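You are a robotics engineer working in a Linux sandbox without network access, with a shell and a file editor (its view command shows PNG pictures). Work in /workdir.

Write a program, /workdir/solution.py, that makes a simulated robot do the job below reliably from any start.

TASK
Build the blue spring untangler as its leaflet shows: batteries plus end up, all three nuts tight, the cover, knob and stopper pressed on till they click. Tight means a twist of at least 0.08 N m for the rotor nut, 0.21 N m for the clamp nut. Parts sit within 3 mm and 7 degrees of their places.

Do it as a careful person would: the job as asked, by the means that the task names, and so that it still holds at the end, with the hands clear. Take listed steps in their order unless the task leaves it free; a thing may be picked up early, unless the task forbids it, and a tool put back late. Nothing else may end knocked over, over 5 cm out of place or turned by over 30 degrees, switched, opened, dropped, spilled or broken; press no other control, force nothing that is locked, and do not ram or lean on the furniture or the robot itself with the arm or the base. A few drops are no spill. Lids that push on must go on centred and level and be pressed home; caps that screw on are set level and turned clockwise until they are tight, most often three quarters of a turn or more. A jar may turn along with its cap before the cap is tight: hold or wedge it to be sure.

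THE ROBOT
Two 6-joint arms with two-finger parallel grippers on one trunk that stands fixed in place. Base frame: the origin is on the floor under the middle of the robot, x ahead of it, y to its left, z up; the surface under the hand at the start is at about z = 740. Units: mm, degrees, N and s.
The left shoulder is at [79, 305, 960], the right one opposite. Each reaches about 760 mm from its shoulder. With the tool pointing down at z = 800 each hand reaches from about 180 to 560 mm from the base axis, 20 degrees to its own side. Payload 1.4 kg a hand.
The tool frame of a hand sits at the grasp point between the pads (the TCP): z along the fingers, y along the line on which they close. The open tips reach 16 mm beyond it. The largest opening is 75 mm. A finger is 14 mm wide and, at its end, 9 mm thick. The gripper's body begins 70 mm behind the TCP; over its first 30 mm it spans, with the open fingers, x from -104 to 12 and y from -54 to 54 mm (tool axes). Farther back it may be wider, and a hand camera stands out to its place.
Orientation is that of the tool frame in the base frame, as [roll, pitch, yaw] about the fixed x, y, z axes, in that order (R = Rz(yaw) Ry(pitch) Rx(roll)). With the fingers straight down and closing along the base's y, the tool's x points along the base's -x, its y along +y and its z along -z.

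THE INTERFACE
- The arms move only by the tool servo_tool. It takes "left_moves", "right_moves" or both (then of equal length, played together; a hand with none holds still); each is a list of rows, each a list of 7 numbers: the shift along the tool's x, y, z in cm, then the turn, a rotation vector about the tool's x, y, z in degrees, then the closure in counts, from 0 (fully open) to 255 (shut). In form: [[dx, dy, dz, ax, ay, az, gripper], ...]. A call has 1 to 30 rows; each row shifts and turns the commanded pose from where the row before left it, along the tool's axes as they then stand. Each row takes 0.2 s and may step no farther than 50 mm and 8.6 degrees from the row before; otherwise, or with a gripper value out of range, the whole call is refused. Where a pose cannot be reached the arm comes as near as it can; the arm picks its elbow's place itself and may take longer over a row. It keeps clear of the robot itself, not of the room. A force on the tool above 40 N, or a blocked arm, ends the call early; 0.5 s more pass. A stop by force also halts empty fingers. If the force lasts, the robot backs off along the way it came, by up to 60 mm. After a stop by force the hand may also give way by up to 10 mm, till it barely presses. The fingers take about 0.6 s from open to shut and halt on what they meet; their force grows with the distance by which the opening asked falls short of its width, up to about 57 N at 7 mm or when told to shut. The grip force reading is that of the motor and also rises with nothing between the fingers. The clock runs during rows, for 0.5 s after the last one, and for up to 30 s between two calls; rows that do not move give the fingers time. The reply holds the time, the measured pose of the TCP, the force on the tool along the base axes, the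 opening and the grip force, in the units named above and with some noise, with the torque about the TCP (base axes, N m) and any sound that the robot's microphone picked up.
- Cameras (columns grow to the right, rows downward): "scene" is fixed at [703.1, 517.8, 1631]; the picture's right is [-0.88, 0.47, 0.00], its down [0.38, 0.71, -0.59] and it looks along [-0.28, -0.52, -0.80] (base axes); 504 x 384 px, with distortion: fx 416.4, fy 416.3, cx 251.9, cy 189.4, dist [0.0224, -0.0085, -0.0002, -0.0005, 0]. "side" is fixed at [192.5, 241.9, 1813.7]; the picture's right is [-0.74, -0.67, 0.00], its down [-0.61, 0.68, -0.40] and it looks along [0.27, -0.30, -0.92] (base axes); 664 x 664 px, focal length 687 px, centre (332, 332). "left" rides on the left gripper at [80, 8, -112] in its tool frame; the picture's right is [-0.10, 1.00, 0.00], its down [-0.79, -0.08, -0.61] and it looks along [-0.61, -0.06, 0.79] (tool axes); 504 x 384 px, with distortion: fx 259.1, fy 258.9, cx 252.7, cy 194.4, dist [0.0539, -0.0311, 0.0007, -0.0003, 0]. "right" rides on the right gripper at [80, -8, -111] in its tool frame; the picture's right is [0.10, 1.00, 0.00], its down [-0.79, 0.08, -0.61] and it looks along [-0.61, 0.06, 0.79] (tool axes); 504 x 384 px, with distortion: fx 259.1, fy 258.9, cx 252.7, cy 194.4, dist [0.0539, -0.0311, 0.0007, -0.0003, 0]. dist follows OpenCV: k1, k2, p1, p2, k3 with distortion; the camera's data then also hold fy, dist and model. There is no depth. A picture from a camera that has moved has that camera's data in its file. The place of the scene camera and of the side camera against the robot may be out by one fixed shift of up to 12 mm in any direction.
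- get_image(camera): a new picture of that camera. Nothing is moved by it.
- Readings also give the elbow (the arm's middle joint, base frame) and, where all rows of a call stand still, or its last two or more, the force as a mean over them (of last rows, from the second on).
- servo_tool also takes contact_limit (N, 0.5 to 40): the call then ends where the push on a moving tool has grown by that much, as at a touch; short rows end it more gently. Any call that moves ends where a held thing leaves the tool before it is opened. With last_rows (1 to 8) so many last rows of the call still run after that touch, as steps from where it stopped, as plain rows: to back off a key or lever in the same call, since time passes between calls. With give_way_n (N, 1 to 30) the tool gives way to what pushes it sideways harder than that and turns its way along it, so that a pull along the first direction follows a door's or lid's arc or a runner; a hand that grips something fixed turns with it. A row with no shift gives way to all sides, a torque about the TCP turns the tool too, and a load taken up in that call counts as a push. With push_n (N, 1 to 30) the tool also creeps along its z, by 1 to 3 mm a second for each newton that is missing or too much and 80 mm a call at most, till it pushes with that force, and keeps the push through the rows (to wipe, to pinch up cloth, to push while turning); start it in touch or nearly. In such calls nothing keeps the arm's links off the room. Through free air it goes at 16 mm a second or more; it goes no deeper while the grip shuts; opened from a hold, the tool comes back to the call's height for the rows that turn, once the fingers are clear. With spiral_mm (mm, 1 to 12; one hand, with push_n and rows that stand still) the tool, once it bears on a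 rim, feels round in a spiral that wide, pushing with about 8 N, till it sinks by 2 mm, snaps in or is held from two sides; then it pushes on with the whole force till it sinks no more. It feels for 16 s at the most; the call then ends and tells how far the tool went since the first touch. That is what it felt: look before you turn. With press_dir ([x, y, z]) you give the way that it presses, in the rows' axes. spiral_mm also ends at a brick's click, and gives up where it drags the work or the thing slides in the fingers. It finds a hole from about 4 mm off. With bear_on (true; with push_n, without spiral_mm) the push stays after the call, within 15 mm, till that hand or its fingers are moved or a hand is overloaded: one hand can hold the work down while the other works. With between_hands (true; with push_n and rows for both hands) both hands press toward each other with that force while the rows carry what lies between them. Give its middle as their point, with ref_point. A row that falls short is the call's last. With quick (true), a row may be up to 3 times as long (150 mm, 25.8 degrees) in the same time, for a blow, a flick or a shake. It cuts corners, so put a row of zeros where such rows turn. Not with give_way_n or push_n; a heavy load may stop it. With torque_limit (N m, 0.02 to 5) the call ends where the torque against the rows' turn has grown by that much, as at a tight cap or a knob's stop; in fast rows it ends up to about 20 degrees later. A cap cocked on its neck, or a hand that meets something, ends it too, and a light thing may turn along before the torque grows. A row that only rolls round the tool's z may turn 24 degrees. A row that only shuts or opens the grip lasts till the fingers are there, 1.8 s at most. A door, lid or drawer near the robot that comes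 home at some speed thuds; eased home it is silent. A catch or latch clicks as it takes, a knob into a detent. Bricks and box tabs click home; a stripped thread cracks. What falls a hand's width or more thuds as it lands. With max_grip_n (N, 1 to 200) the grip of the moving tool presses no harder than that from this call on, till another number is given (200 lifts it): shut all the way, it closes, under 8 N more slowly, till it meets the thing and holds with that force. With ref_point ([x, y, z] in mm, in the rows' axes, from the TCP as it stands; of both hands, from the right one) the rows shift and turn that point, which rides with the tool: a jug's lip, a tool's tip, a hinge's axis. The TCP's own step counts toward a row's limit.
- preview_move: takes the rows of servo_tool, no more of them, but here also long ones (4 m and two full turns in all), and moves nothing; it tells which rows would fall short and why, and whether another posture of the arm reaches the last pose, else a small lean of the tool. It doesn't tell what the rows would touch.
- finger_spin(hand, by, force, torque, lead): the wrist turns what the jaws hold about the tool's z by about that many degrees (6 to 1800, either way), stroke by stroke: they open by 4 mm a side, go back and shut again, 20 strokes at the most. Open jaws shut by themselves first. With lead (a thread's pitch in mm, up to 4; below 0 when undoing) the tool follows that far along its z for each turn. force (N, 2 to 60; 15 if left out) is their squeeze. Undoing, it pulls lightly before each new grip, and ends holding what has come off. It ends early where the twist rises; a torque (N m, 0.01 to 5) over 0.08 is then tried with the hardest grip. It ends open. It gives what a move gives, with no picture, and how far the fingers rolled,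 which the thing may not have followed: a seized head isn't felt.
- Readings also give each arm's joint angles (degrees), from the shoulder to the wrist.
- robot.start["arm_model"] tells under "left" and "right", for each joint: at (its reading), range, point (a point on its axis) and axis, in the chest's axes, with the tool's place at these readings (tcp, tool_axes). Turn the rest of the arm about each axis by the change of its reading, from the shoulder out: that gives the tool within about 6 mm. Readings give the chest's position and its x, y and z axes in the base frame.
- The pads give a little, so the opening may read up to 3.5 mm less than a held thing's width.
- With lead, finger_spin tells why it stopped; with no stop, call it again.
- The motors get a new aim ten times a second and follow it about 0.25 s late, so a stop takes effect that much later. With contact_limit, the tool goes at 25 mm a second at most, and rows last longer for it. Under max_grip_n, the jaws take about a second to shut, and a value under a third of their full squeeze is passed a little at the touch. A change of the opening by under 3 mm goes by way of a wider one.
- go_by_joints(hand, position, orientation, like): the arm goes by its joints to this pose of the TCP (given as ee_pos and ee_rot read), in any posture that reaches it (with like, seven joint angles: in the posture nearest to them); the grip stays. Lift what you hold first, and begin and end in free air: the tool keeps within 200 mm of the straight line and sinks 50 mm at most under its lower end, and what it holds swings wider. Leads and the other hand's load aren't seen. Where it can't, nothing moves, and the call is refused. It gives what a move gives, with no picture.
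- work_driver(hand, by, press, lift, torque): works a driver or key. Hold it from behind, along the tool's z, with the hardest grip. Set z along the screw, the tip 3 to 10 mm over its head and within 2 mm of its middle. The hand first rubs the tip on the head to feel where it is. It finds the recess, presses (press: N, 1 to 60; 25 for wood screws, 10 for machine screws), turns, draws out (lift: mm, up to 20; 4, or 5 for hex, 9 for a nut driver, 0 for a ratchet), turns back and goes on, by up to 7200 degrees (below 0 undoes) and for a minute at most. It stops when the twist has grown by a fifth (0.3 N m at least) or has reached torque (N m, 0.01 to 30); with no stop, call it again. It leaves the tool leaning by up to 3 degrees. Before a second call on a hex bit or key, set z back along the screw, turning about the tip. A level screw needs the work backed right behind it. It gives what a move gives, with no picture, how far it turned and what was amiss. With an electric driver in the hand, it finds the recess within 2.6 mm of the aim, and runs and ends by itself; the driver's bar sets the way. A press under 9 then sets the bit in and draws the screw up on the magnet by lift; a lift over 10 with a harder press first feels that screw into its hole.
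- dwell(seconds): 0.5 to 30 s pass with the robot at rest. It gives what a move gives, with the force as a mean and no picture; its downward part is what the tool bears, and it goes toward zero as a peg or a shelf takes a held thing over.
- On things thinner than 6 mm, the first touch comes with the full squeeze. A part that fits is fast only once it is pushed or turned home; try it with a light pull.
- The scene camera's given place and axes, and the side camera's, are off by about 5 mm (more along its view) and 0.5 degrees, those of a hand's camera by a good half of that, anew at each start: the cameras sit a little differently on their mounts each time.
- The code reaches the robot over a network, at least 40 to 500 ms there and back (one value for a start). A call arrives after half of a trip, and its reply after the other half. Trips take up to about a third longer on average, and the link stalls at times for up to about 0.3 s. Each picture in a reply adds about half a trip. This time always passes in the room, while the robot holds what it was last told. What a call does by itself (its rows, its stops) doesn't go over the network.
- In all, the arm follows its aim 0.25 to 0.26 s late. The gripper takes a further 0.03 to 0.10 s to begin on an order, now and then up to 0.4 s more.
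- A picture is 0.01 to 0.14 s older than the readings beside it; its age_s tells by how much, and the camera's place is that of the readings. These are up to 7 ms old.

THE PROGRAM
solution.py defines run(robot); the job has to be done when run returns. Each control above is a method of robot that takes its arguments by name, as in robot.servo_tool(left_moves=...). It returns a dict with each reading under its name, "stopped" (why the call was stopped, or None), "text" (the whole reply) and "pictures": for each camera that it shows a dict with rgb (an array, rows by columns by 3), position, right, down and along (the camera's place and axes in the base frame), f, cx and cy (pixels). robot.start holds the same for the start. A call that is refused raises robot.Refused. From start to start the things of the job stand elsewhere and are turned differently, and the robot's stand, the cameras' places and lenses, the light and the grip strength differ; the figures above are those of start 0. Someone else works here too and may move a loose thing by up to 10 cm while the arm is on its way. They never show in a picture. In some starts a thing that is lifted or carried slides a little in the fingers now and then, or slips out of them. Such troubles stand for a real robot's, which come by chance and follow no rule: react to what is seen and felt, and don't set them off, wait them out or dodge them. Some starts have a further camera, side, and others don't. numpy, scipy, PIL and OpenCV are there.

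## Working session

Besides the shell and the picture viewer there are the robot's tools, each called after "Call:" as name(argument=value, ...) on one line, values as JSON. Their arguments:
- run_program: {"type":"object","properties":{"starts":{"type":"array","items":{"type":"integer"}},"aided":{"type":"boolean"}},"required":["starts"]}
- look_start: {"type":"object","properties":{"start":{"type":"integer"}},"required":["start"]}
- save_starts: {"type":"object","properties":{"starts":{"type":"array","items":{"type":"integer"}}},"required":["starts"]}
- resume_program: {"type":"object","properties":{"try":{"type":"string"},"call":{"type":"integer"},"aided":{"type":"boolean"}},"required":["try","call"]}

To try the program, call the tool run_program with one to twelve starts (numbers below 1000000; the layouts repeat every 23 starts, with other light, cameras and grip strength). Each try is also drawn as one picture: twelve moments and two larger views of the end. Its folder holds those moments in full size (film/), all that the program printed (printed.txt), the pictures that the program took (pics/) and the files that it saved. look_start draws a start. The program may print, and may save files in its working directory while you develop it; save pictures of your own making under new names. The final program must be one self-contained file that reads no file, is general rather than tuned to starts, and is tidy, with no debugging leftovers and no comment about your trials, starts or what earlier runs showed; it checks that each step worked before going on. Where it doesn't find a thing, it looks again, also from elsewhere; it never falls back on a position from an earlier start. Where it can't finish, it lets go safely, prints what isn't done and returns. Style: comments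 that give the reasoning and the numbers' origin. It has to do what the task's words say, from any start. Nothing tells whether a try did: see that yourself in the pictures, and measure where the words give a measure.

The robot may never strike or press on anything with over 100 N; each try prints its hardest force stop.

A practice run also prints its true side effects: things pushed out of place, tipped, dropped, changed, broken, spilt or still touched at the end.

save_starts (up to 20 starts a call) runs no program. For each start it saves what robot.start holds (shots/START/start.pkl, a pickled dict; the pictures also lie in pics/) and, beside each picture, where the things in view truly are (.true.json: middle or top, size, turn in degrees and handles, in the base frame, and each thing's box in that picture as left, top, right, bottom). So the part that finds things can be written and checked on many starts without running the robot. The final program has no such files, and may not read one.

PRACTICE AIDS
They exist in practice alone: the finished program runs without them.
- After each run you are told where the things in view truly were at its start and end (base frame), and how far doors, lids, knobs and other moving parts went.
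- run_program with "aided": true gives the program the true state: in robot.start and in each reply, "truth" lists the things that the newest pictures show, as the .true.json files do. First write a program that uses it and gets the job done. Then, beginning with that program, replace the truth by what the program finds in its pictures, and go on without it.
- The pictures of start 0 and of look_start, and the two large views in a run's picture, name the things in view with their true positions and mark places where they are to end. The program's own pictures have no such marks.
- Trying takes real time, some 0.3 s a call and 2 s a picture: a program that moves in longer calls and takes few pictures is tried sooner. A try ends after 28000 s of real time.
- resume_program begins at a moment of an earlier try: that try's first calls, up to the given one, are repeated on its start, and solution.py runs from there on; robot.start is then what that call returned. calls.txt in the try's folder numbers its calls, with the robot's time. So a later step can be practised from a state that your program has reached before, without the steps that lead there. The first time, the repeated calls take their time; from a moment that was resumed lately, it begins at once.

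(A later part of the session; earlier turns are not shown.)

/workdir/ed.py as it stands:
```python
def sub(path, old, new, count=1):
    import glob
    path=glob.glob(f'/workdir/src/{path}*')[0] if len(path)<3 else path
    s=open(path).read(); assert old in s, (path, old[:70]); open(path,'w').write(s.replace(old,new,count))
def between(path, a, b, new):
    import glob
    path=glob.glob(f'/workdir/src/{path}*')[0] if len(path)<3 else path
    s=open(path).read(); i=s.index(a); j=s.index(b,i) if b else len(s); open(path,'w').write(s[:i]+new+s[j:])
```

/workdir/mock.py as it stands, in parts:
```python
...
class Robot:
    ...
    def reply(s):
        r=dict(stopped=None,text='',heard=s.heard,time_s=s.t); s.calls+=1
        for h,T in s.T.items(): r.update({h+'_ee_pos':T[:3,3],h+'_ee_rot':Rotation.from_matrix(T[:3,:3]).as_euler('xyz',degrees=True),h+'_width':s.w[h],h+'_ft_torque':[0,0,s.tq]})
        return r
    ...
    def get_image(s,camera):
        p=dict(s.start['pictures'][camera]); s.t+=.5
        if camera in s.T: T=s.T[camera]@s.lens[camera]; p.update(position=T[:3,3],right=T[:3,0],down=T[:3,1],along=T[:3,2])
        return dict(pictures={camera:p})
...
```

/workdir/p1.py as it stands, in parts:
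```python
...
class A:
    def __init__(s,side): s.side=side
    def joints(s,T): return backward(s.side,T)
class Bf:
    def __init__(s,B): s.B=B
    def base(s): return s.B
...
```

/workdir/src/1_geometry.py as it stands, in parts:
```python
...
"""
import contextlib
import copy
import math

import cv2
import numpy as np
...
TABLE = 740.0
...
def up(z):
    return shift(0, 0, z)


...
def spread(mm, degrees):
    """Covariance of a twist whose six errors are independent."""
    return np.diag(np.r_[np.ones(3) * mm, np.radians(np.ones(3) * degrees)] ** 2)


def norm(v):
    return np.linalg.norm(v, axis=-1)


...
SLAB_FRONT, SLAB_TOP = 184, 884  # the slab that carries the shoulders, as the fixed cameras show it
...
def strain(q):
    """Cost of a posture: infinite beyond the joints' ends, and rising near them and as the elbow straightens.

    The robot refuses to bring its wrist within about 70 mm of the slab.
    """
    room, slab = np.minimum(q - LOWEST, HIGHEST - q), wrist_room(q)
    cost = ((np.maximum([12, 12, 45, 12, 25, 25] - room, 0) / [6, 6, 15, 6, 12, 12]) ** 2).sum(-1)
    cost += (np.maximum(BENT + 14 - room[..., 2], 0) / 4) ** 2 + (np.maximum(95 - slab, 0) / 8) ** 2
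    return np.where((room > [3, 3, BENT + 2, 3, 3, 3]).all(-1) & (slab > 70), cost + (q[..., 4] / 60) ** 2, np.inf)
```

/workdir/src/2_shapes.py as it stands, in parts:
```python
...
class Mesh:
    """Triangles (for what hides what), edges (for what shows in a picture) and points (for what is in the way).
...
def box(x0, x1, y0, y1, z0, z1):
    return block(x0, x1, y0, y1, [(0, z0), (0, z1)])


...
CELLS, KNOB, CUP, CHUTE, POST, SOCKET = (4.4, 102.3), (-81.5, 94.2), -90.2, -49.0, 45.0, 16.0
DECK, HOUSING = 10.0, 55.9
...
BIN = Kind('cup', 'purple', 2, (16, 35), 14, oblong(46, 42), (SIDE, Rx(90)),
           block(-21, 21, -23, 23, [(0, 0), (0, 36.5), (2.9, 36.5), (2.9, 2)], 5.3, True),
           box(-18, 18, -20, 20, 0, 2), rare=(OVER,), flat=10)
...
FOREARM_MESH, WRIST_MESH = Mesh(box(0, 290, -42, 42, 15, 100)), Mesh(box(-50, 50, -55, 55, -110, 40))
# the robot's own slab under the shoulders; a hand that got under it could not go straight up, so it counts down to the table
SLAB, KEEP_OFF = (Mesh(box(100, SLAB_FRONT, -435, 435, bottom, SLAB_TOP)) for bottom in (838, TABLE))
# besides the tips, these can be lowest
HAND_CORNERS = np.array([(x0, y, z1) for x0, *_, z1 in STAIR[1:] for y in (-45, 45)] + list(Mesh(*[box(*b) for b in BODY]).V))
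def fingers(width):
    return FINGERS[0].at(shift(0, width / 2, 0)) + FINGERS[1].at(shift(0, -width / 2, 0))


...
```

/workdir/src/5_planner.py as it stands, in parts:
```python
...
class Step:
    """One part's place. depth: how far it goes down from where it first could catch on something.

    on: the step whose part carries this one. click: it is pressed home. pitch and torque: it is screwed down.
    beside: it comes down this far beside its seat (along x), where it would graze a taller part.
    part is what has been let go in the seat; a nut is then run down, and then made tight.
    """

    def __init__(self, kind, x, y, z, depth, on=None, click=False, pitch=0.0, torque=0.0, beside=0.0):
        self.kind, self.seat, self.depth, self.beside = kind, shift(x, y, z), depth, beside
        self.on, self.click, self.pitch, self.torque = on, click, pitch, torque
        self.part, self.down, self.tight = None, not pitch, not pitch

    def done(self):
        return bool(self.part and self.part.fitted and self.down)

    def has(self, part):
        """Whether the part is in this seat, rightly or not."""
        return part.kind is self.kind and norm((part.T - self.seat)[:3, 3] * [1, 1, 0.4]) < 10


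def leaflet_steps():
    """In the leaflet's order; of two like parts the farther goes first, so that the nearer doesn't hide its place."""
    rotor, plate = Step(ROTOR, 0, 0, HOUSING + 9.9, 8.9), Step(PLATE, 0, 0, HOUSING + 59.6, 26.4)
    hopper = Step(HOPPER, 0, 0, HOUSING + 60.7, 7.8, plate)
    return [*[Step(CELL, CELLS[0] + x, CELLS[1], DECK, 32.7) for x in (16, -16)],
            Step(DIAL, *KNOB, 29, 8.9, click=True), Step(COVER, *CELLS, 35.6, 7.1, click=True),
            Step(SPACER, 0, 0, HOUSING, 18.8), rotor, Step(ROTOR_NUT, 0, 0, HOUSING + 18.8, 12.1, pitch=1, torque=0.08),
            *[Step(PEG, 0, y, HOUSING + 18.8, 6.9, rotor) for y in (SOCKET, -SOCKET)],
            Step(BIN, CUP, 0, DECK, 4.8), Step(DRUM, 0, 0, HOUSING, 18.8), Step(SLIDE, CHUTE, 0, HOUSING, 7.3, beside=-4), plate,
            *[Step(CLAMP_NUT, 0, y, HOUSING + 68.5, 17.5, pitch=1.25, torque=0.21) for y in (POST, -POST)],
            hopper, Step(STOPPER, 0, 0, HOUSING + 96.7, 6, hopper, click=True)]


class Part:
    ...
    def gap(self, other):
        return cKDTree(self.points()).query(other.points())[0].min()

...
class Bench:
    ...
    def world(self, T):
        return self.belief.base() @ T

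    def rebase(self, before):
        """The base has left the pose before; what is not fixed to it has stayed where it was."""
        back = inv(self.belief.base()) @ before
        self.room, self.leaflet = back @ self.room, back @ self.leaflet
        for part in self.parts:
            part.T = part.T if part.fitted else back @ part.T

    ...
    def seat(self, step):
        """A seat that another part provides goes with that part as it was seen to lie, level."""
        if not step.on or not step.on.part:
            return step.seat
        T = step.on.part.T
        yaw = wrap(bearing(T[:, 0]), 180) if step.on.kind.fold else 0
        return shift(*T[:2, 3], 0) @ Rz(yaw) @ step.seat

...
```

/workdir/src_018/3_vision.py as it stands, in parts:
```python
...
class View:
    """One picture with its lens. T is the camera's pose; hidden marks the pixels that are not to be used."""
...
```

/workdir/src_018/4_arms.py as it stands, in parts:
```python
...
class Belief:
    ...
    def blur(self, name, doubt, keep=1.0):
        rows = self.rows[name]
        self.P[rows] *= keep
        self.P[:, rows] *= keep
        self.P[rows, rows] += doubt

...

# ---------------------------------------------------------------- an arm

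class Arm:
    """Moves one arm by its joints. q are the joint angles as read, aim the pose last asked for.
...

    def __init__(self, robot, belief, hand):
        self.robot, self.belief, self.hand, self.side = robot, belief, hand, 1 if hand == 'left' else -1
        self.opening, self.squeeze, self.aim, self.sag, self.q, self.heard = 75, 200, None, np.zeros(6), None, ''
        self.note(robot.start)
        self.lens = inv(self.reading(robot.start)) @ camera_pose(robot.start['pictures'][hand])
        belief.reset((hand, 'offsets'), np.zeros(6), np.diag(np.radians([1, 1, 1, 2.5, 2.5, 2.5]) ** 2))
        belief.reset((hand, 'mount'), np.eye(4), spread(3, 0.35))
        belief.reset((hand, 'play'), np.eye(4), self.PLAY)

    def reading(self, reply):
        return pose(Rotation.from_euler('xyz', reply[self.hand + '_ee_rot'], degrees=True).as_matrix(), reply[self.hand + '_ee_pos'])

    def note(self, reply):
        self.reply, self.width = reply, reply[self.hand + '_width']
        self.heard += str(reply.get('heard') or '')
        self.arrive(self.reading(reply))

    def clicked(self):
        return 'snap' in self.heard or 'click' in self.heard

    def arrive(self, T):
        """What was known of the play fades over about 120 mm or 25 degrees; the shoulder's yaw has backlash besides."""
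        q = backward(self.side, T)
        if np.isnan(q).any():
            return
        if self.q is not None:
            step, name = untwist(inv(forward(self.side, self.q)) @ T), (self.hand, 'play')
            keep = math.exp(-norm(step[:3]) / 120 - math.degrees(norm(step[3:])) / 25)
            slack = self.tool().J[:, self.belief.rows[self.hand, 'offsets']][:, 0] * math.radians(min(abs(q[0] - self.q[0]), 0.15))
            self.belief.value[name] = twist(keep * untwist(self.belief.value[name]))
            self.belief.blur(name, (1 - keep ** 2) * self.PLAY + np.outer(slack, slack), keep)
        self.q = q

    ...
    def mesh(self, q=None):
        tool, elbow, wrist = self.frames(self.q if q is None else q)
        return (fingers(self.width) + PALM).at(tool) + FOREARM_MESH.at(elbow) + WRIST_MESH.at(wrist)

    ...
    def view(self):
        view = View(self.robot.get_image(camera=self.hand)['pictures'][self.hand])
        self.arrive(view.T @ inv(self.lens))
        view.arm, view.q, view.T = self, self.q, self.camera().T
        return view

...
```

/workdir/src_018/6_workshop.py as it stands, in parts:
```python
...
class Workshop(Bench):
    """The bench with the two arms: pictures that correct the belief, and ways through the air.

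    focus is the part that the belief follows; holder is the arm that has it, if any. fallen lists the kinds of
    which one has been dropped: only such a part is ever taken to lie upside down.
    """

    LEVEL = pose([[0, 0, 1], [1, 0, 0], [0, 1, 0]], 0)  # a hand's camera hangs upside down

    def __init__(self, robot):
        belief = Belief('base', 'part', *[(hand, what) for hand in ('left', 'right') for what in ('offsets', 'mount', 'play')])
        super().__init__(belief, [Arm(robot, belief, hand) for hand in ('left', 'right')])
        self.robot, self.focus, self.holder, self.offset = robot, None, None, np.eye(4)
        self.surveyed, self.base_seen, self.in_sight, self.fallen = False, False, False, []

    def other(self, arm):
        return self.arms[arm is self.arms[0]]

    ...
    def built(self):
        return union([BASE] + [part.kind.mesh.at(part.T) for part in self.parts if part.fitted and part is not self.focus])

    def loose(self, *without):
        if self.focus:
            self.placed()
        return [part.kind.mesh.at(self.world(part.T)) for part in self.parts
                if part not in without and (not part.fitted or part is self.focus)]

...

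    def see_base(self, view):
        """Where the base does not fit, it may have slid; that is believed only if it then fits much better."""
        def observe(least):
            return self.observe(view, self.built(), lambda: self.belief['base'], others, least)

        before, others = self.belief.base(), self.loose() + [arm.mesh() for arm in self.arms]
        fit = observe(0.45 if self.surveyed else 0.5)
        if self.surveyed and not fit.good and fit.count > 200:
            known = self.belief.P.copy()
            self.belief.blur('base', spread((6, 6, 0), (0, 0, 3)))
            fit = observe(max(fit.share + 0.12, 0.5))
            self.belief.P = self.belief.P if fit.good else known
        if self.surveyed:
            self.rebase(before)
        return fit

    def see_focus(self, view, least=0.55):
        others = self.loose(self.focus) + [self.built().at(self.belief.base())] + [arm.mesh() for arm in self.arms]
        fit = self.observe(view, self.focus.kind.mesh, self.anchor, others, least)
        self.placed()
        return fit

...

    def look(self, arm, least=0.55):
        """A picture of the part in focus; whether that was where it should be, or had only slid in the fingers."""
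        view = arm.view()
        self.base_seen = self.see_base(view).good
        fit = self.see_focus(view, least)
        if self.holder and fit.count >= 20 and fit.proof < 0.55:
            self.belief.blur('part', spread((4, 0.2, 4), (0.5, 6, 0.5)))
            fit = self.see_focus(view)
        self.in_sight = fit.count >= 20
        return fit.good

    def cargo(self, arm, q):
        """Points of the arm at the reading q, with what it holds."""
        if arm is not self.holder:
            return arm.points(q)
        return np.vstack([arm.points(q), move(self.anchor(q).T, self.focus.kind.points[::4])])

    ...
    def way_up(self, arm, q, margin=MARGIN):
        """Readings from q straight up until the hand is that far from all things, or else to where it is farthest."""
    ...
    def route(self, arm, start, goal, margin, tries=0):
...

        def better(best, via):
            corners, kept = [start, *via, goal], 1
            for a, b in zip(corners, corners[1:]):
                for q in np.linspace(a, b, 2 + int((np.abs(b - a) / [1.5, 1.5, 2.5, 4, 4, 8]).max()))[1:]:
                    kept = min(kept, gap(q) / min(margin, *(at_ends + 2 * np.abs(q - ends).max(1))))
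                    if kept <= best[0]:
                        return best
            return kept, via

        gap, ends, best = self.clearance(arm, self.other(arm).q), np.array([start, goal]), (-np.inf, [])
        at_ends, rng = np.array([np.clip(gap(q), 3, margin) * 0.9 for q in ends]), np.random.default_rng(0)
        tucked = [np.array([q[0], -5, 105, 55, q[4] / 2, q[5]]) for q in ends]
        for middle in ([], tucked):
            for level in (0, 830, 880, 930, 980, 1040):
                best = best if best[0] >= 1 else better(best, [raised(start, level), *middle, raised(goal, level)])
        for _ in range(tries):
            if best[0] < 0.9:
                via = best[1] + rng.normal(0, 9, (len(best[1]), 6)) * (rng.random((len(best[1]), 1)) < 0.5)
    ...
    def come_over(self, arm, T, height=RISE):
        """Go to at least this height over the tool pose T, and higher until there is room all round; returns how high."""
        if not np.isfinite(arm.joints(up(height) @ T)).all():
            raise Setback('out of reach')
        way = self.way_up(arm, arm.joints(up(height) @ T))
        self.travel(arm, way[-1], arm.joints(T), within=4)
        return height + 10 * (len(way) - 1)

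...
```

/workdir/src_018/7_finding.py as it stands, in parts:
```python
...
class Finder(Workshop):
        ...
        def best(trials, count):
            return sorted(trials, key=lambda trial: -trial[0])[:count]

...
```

```bash
cd /workdir && cat > e2.py <<'EOF'
from ed import *
sub('1','within about 70 mm of the slab','within about 50 mm of the slab')
sub('1','(np.maximum(95 - slab, 0) / 8) ** 2','(np.maximum(85 - slab, 0) / 8) ** 2')
sub('1','(slab > 70)','(slab > 55)')
between('2',"# the robot's own slab under","# besides the tips","""# The robot keeps about 12 mm from its slab; a hand that got under it could not go straight up.
SLAB, KEEP_OFF = Mesh(box(100, SLAB_FRONT, -435, 435, 838, SLAB_TOP)), Mesh(box(100, SLAB_FRONT + 12, -447, 447, TABLE, SLAB_TOP + 12))
""")

# sounds
sub('4','''    def __init__(self, robot, belief, hand):
        self.robot, self.belief, self.hand, self.side = robot, belief, hand, 1 if hand == 'left' else -1
        self.opening, self.squeeze, self.aim, self.sag, self.q, self.heard = 75, 200, None, np.zeros(6), None, ''
''','''    def __init__(self, robot, belief, hand, listener):
        self.robot, self.belief, self.hand, self.side = robot, belief, hand, 1 if hand == 'left' else -1
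        self.opening, self.squeeze, self.aim, self.sag, self.q, self.listener = 75, 200, None, np.zeros(6), None, listener
''')
between('4',"        self.heard += str","    def arrive(","""        self.arrive(self.reading(reply))
        self.listener(reply, self.reading(reply)[:3, 3])

""")
sub('4',"""        view = View(self.robot.get_image(camera=self.hand)['pictures'][self.hand])
""","""        reply = self.robot.get_image(camera=self.hand)
        view = View(reply['pictures'][self.hand])
        self.listener(reply, view.T[:3, 3])
""")
sub('4',"import contextlib" if 0 else "# ---------------------------------------------------------------- an arm","# ---------------------------------------------------------------- an arm")
sub('1',"import math\n","import math\nimport re\n")
sub('5',"""    part is what has been let go in the seat; a nut is then run down, and then made tight.
""","""    part is what has been let go in the seat. home: it has clicked, or a nut has been run down; tight comes last.
""")
sub('5',"self.part, self.down, self.tight = None, not pitch, not pitch","self.part, self.home, self.tight = None, not (pitch or click), not pitch")
sub('5',"self.part.fitted and self.down)","self.part.fitted and self.home)")
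sub('5',"Step(BIN, CUP, 0, DECK, 4.8)","Step(BIN, CUP, 0, DECK + 1, 3.8)")
sub('6',"""[Arm(robot, belief, hand) for hand in ('left', 'right')])
""","""[Arm(robot, belief, hand, self.listen) for hand in ('left', 'right')])
""")
sub('6','''    def other(self, arm):''','''    def listen(self, reply, near):
        """A snap is the nearest part that could click doing so; a pop is the nearest that had clicked coming loose."""
        for sound in re.findall('snap|pop', str(reply.get('heard'))):
            steps = [step for step in self.steps if step.click and step.home == (sound == 'pop')]
            if sound == 'snap':
                steps = [step for step in steps if step.part or self.focus and self.focus.kind is step.kind]
            if steps:
                min(steps, key=lambda step: norm(self.world(step.seat)[:3, 3] - near)).home = sound == 'snap'

    def other(self, arm):''')

# slides
between('6','    def see_base(self, view):','    def see_focus(','''    def second_guess(self, name, doubt, observe):
        """Fit again with this much more doubt about a thing that may have slid; the doubt stays only if the fit is good."""
        known = self.belief.P.copy()
        self.belief.blur(name, doubt)
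        fit = observe()
        self.belief.P = self.belief.P if fit.good else known
        return fit

    def see_base(self, view):
        """Where the base does not fit, it may have slid; that is believed only if it then fits much better."""
        def observe(least):
            return self.observe(view, self.built(), lambda: self.belief['base'], others, least)

        before, others = self.belief.base(), self.loose() + [arm.mesh() for arm in self.arms]
        fit = observe(0.45 if self.surveyed else 0.5)
        if self.surveyed and not fit.good and fit.count > 200:
            fit = self.second_guess('base', spread((6, 6, 0), (0, 0, 3)), lambda: observe(max(fit.share + 0.12, 0.5)))
        if self.surveyed:
            self.rebase(before)
        return fit

''')
between('6','    def look(self, arm, least=0.55):','    def cargo(','''    def look(self, arm, least=0.55):
        """A picture of the part in focus; whether that was where it should be, or had only slid in the fingers.

        Among the leaflet's print, two thirds of a small part's edges can be found by chance; a slide must do better.
        """
        view = arm.view()
        self.base_seen = self.see_base(view).good
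        fit = self.see_focus(view, least)
        self.in_sight = fit.count >= 20
        if self.holder and self.in_sight and fit.share < 0.65:
            return self.second_guess('part', spread((5, 0.2, 5), (0.5, 6, 0.5)),
                                     lambda: self.see_focus(view, max(fit.share + 0.2, 0.69))).good or fit.good
        return fit.good

''')

# routes
between('6','        def better(best, via):','        gap, ends, best =','''        def better(best, via):
            corners, kept = [start, *via, goal], 1
            way = [np.linspace(a, b, 2 + int((np.abs(b - a) / [1.5, 1.5, 2.5, 4, 4, 8]).max()))[1:] for a, b in zip(corners, corners[1:])]
            for q in rng.permutation(np.vstack(way)):
                kept = min(kept, gap(q) / min(margin, *(at_ends + 2 * np.maximum(np.abs(q - ends).max(1) - 2.5, 0))))
                if kept <= best[0]:
                    return best
            return kept, via

''')
sub('6',"""        way = self.way_up(arm, arm.joints(up(height) @ T))
""","""        self.aimed, way = T, self.way_up(arm, arm.joints(up(height) @ T))
""")
sub('6',"self.robot, self.focus, self.holder, self.offset = robot, None, None, np.eye(4)","self.robot, self.focus, self.holder, self.offset, self.aimed = robot, None, None, np.eye(4), np.eye(4)")
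sub('6',"""    which one has been dropped: only such a part is ever taken to lie upside down.
""","""    which one has been dropped: only such a part is ever taken to lie upside down. aimed is the tool pose at
    which a hand was last sent to work.
""")
EOF
python3 e2.py; grep -n "\.down\b\|heard\|clicked\|failed" src/*.py | cut -c1-150; cat mock.py | head -60; cat p1.py | head -50
```

```text
src/5_planner.py:10:    part is what has been let go in the seat. home: it has clicked, or a nut has been run down; tight comes last.
src/5_planner.py:226:        self.room, self.leaflet, self.failed = np.eye(4), LEAFLET_PLACE, []
src/5_planner.py:257:        return sum(6 * np.exp(-norm((tools - tool)[:, :3].reshape(-1, 12) * ([3, 3, 3, 0.05] * 3))) for tool in self.failed)
src/6_workshop.py:29:        """A snap is the nearest part that could click doing so; a pop is the nearest that had clicked coming loose."""
src/6_workshop.py:30:        for sound in re.findall('snap|pop', str(reply.get('heard'))):
src/6_workshop.py:214:            self.failed.append(arm.tool(goal if then is None else then).T)
src/8_job.py:44:            shop.failed.append(self.tool(self.turns[0]))
src/8_job.py:87:        step.down = True
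src/8_job.py:148:                self.failed.append(goal())
src/8_job.py:154:            self.failed.append(goal())
src/8_job.py:233:        caught, arm.heard = step.depth - min(3, 0.55 * step.depth), ''
src/8_job.py:249:        self.failed.append(self.bringing(seat))
src/8_job.py:256:            if arm.clicked():
src/8_job.py:263:                if not arm.clicked():
src/8_job.py:265:        if not arm.clicked():
"""whole logic against a perfect robot, vision stubbed"""
import os,sys,time,pickle,glob,traceback
for f in sorted(glob.glob('src/*.py')): exec(compile(open(f).read(),f,'exec'))
np.set_printoptions(precision=1,suppress=True,linewidth=170)
L=pickle.load(open('layouts.pkl','rb'))
KN={'battery cell':CELL,'beater peg':PEG,'spacer ring':SPACER,'beater rotor':ROTOR,'untangler drum':DRUM,'outlet chute':SLIDE,'spring cup':BIN,'drum plate':PLATE,'feed hopper':HOPPER,'battery cover':COVER,'speed knob':DIAL,'rotor nut':ROTOR_NUT,'clamp nut':CLAMP_NUT}
def true_base(s):
    x,y=L[s][0][:2,3];return shift(535.4 if x<560 else 585.4,round((y-8-54.5)/50)*50+54.5,740)
def true_pose(t):
    k=KN[t['name']];R=Rz(t['yaw']+(0 if k is CLAMP_NUT else 90))
    if t['tilt']>10: return shift(*t['centre'][:2],740)@R@k.rests[1]
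    return shift(*t['centre'][:2],t['foot_top_z'][0])@R
class Robot:
    class Refused(Exception): pass
    def __init__(s,n):
        s.start=pickle.load(open(f'shots/{n}/start.pkl','rb')); s.t=0; s.T={h:Arm.reading(type('x',(),dict(hand=h)),s.start) for h in ('left','right')}
        s.lens={h:inv(s.T[h])@camera_pose(s.start['pictures'][h]) for h in s.T}; s.w=dict(left=75,right=75); s.thing=0; s.heard=None; s.calls=0; s.tq=0
    def reply(s):
        r=dict(stopped=None,text='',heard=s.heard,time_s=s.t); s.calls+=1
        for h,T in s.T.items(): r.update({h+'_ee_pos':T[:3,3],h+'_ee_rot':Rotation.from_matrix(T[:3,:3]).as_euler('xyz',degrees=True),h+'_width':s.w[h],h+'_ft_torque':[0,0,s.tq]})
        return r
    def servo_tool(s,max_grip_n=200,**k):
        for name,rows in k.items():
            h=name[:-6]; assert 0<len(rows)<=30
            for r in rows:
                assert norm(np.array(r[:3]))<=5 and norm(np.array(r[3:6]))<=8.6 and 0<=r[6]<=255, r
                s.T[h]=s.T[h]@twist(np.r_[np.array(r[:3])*10,np.radians(r[3:6])]); s.w[h]=s.thing if r[6]==255 else 75*(1-r[6]/255)
            s.t+=.2*len(rows)+.8
        return s.reply()
    def go_by_joints(s,hand,position,orientation,like):
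        s.T[hand]=pose(Rotation.from_euler('xyz',orientation,degrees=True).as_matrix(),position); s.t+=1.2; return s.reply()
    def get_image(s,camera):
        p=dict(s.start['pictures'][camera]); s.t+=.5
        if camera in s.T: T=s.T[camera]@s.lens[camera]; p.update(position=T[:3,3],right=T[:3,0],down=T[:3,1],along=T[:3,2])
        return dict(pictures={camera:p})
class F: good=True; count=100; proof=share=.8
Arm.STIFFNESS=Arm.STIFFNESS*1e3
Workshop.observe=lambda *a,**k: F
Finder.prepare=lambda s,v: v
def wrapm(cls,name,before=None,after=None):
    f=getattr(cls,name)
    def g(self,*a,**k):
        if before: before(self,*a)
        r=f(self,*a,**k)
        if after: after(self,*a)
        return r
    setattr(cls,name,g)
wrapm(Job,'take',lambda s,p,c: setattr(s.robot,'thing',c.width-1))
wrapm(Job,'pull_base',lambda s: (setattr(s.robot,'thing',45),print(' pull_base')))
wrapm(Wrench,'grip',lambda s,*a: setattr(s.shop.robot,'thing',s.step.kind.widths[0]-1))
wrapm(Wrench,'tighten',lambda s: setattr(s.shop.robot,'tq',.45))
wrapm(Job,'press',lambda s,*a: setattr(s.robot,'heard','snap'),lambda s,*a: setattr(s.robot,'heard',None))
def ins(s,step,seat):
    pass
wrapm(Job,'insert',None,ins)
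_b=Job.bear
def bear(s,T,*a):
    _b(s,T,*a)
    for st in s.steps:
        if st.kind is s.focus.kind and norm((T-st.seat)[:2,3])<5 and not st.part: _b(s,up(st.seat[2,3]-T[2,3]+7*bool(st.pitch))@T,[1,1])
import os,sys,time,pickle
for f in ('1_geometry','2_shapes','5_planner'): exec(open(f'src/{f}.py').read())
np.set_printoptions(precision=1,suppress=True,linewidth=170)
L=pickle.load(open('layouts.pkl','rb'))
KN={'battery cell':CELL,'beater peg':PEG,'spacer ring':SPACER,'beater rotor':ROTOR,'untangler drum':DRUM,'outlet chute':SLIDE,'spring cup':BIN,'drum plate':PLATE,'feed hopper':HOPPER,'battery cover':COVER,'speed knob':DIAL,'rotor nut':ROTOR_NUT,'clamp nut':CLAMP_NUT}
def true_base(s):
    x,y=L[s][0][:2,3];return shift(535.4 if x<560 else 585.4,round((y-8-54.5)/50)*50+54.5,740)
def true_pose(t):
    k=KN[t['name']];R=Rz(t['yaw']+(0 if k is CLAMP_NUT else 90))
    if t['tilt']>10: return shift(*t['centre'][:2],740)@R@k.rests[1]
    return shift(*t['centre'][:2],t['foot_top_z'][0])@R
class A:
    def __init__(s,side): s.side=side
    def joints(s,T): return backward(s.side,T)
class Bf:
    def __init__(s,B): s.B=B
    def base(s): return s.B
def desc(c):
    T=c.start@c.G;U=c.end@c.G;f=lambda T:f"{bearing(-T[:3,0]+T[:3,2]*0):.0f}/{math.degrees(math.asin(-T[2,0])):.0f}"
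    return f"{'LR'[c.arm.side<0]} {c.cost:.0f} {f(T)}>{f(U)}"
if __name__=='__main__':
  for s in [int(a) for a in sys.argv[1:]] or range(23):
    B=true_base(s);b=Bench(Bf(B),[A(1),A(-1)]);t0=time.time()
    b.parts=[Part(KN[t['name']],inv(B)@true_pose(t)) for t in L[s][1]];b.parts.append(Part(STOPPER,shift(-250,-400,0)));out=[]
    def do(p,c):
        p.T=inv(B)@c.end
        if lean(p.T)<10: p.T=shift(*p.T[:3,3])@Rz(bearing(p.T[:,0]))
    for k in range(5):
        p=b.shut_in()
        if p is None: break
        way,swept,hit=b.slide(p)
        if hit: c=b.aside(hit[0],b.obstacles(hit[0]),move(B,swept)); out.append(f'clear {hit[0].kind.name} '+desc(c)); do(hit[0],c); continue
        c=b.hauling(way); out.append(f'pull {way} '+(desc(c) if c else 'NONE'))
        B0=B; B=b.belief.B=B@shift(*way)@HANDLE_PLACE@Rz(float(os.environ.get('YAW',0)))@inv(HANDLE_PLACE); b.rebase(B0)
    for k in range(4):
        p=b.hemmed_in()
        if p is None: break
        c=b.aside(p,b.obstacles(p));out.append(f'early {p.kind.name} '+(desc(c) if c else 'NONE'))
        if c is None: break
        do(p,c)
    for st in b.steps:
        p=min([p for p in b.parts if p.kind is st.kind and not p.fitted],key=lambda p:lean(p.T));txt=[]
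        for k in range(5):
            o,c,final=b.plan(p,st)
            if c is None: txt.append(f'NONE at {p.T[:2,3]} r={min(norm((B@p.T)[:2,3]-shoulder(x)[:2]) for x in (1,-1)):.0f}');break
            txt.append(('' if o is p else o.kind.name+' ')+desc(c)+('' if np.allclose(c.G,c.reach) else ' skew%.0f'%np.degrees(norm(untwist(inv(c.G)@c.reach)[3:]))));do(o,c)
            if final: break
        p.T=b.seat(st);p.fitted=True;st.part=p
        if len(txt)>1 or c is None or c.cost>12: out.append(f"{st.kind.name}: "+' | '.join(txt))
    print(s,B[:2,3],f'{time.time()-t0:.0f}s','; '.join(out),flush=True)
```

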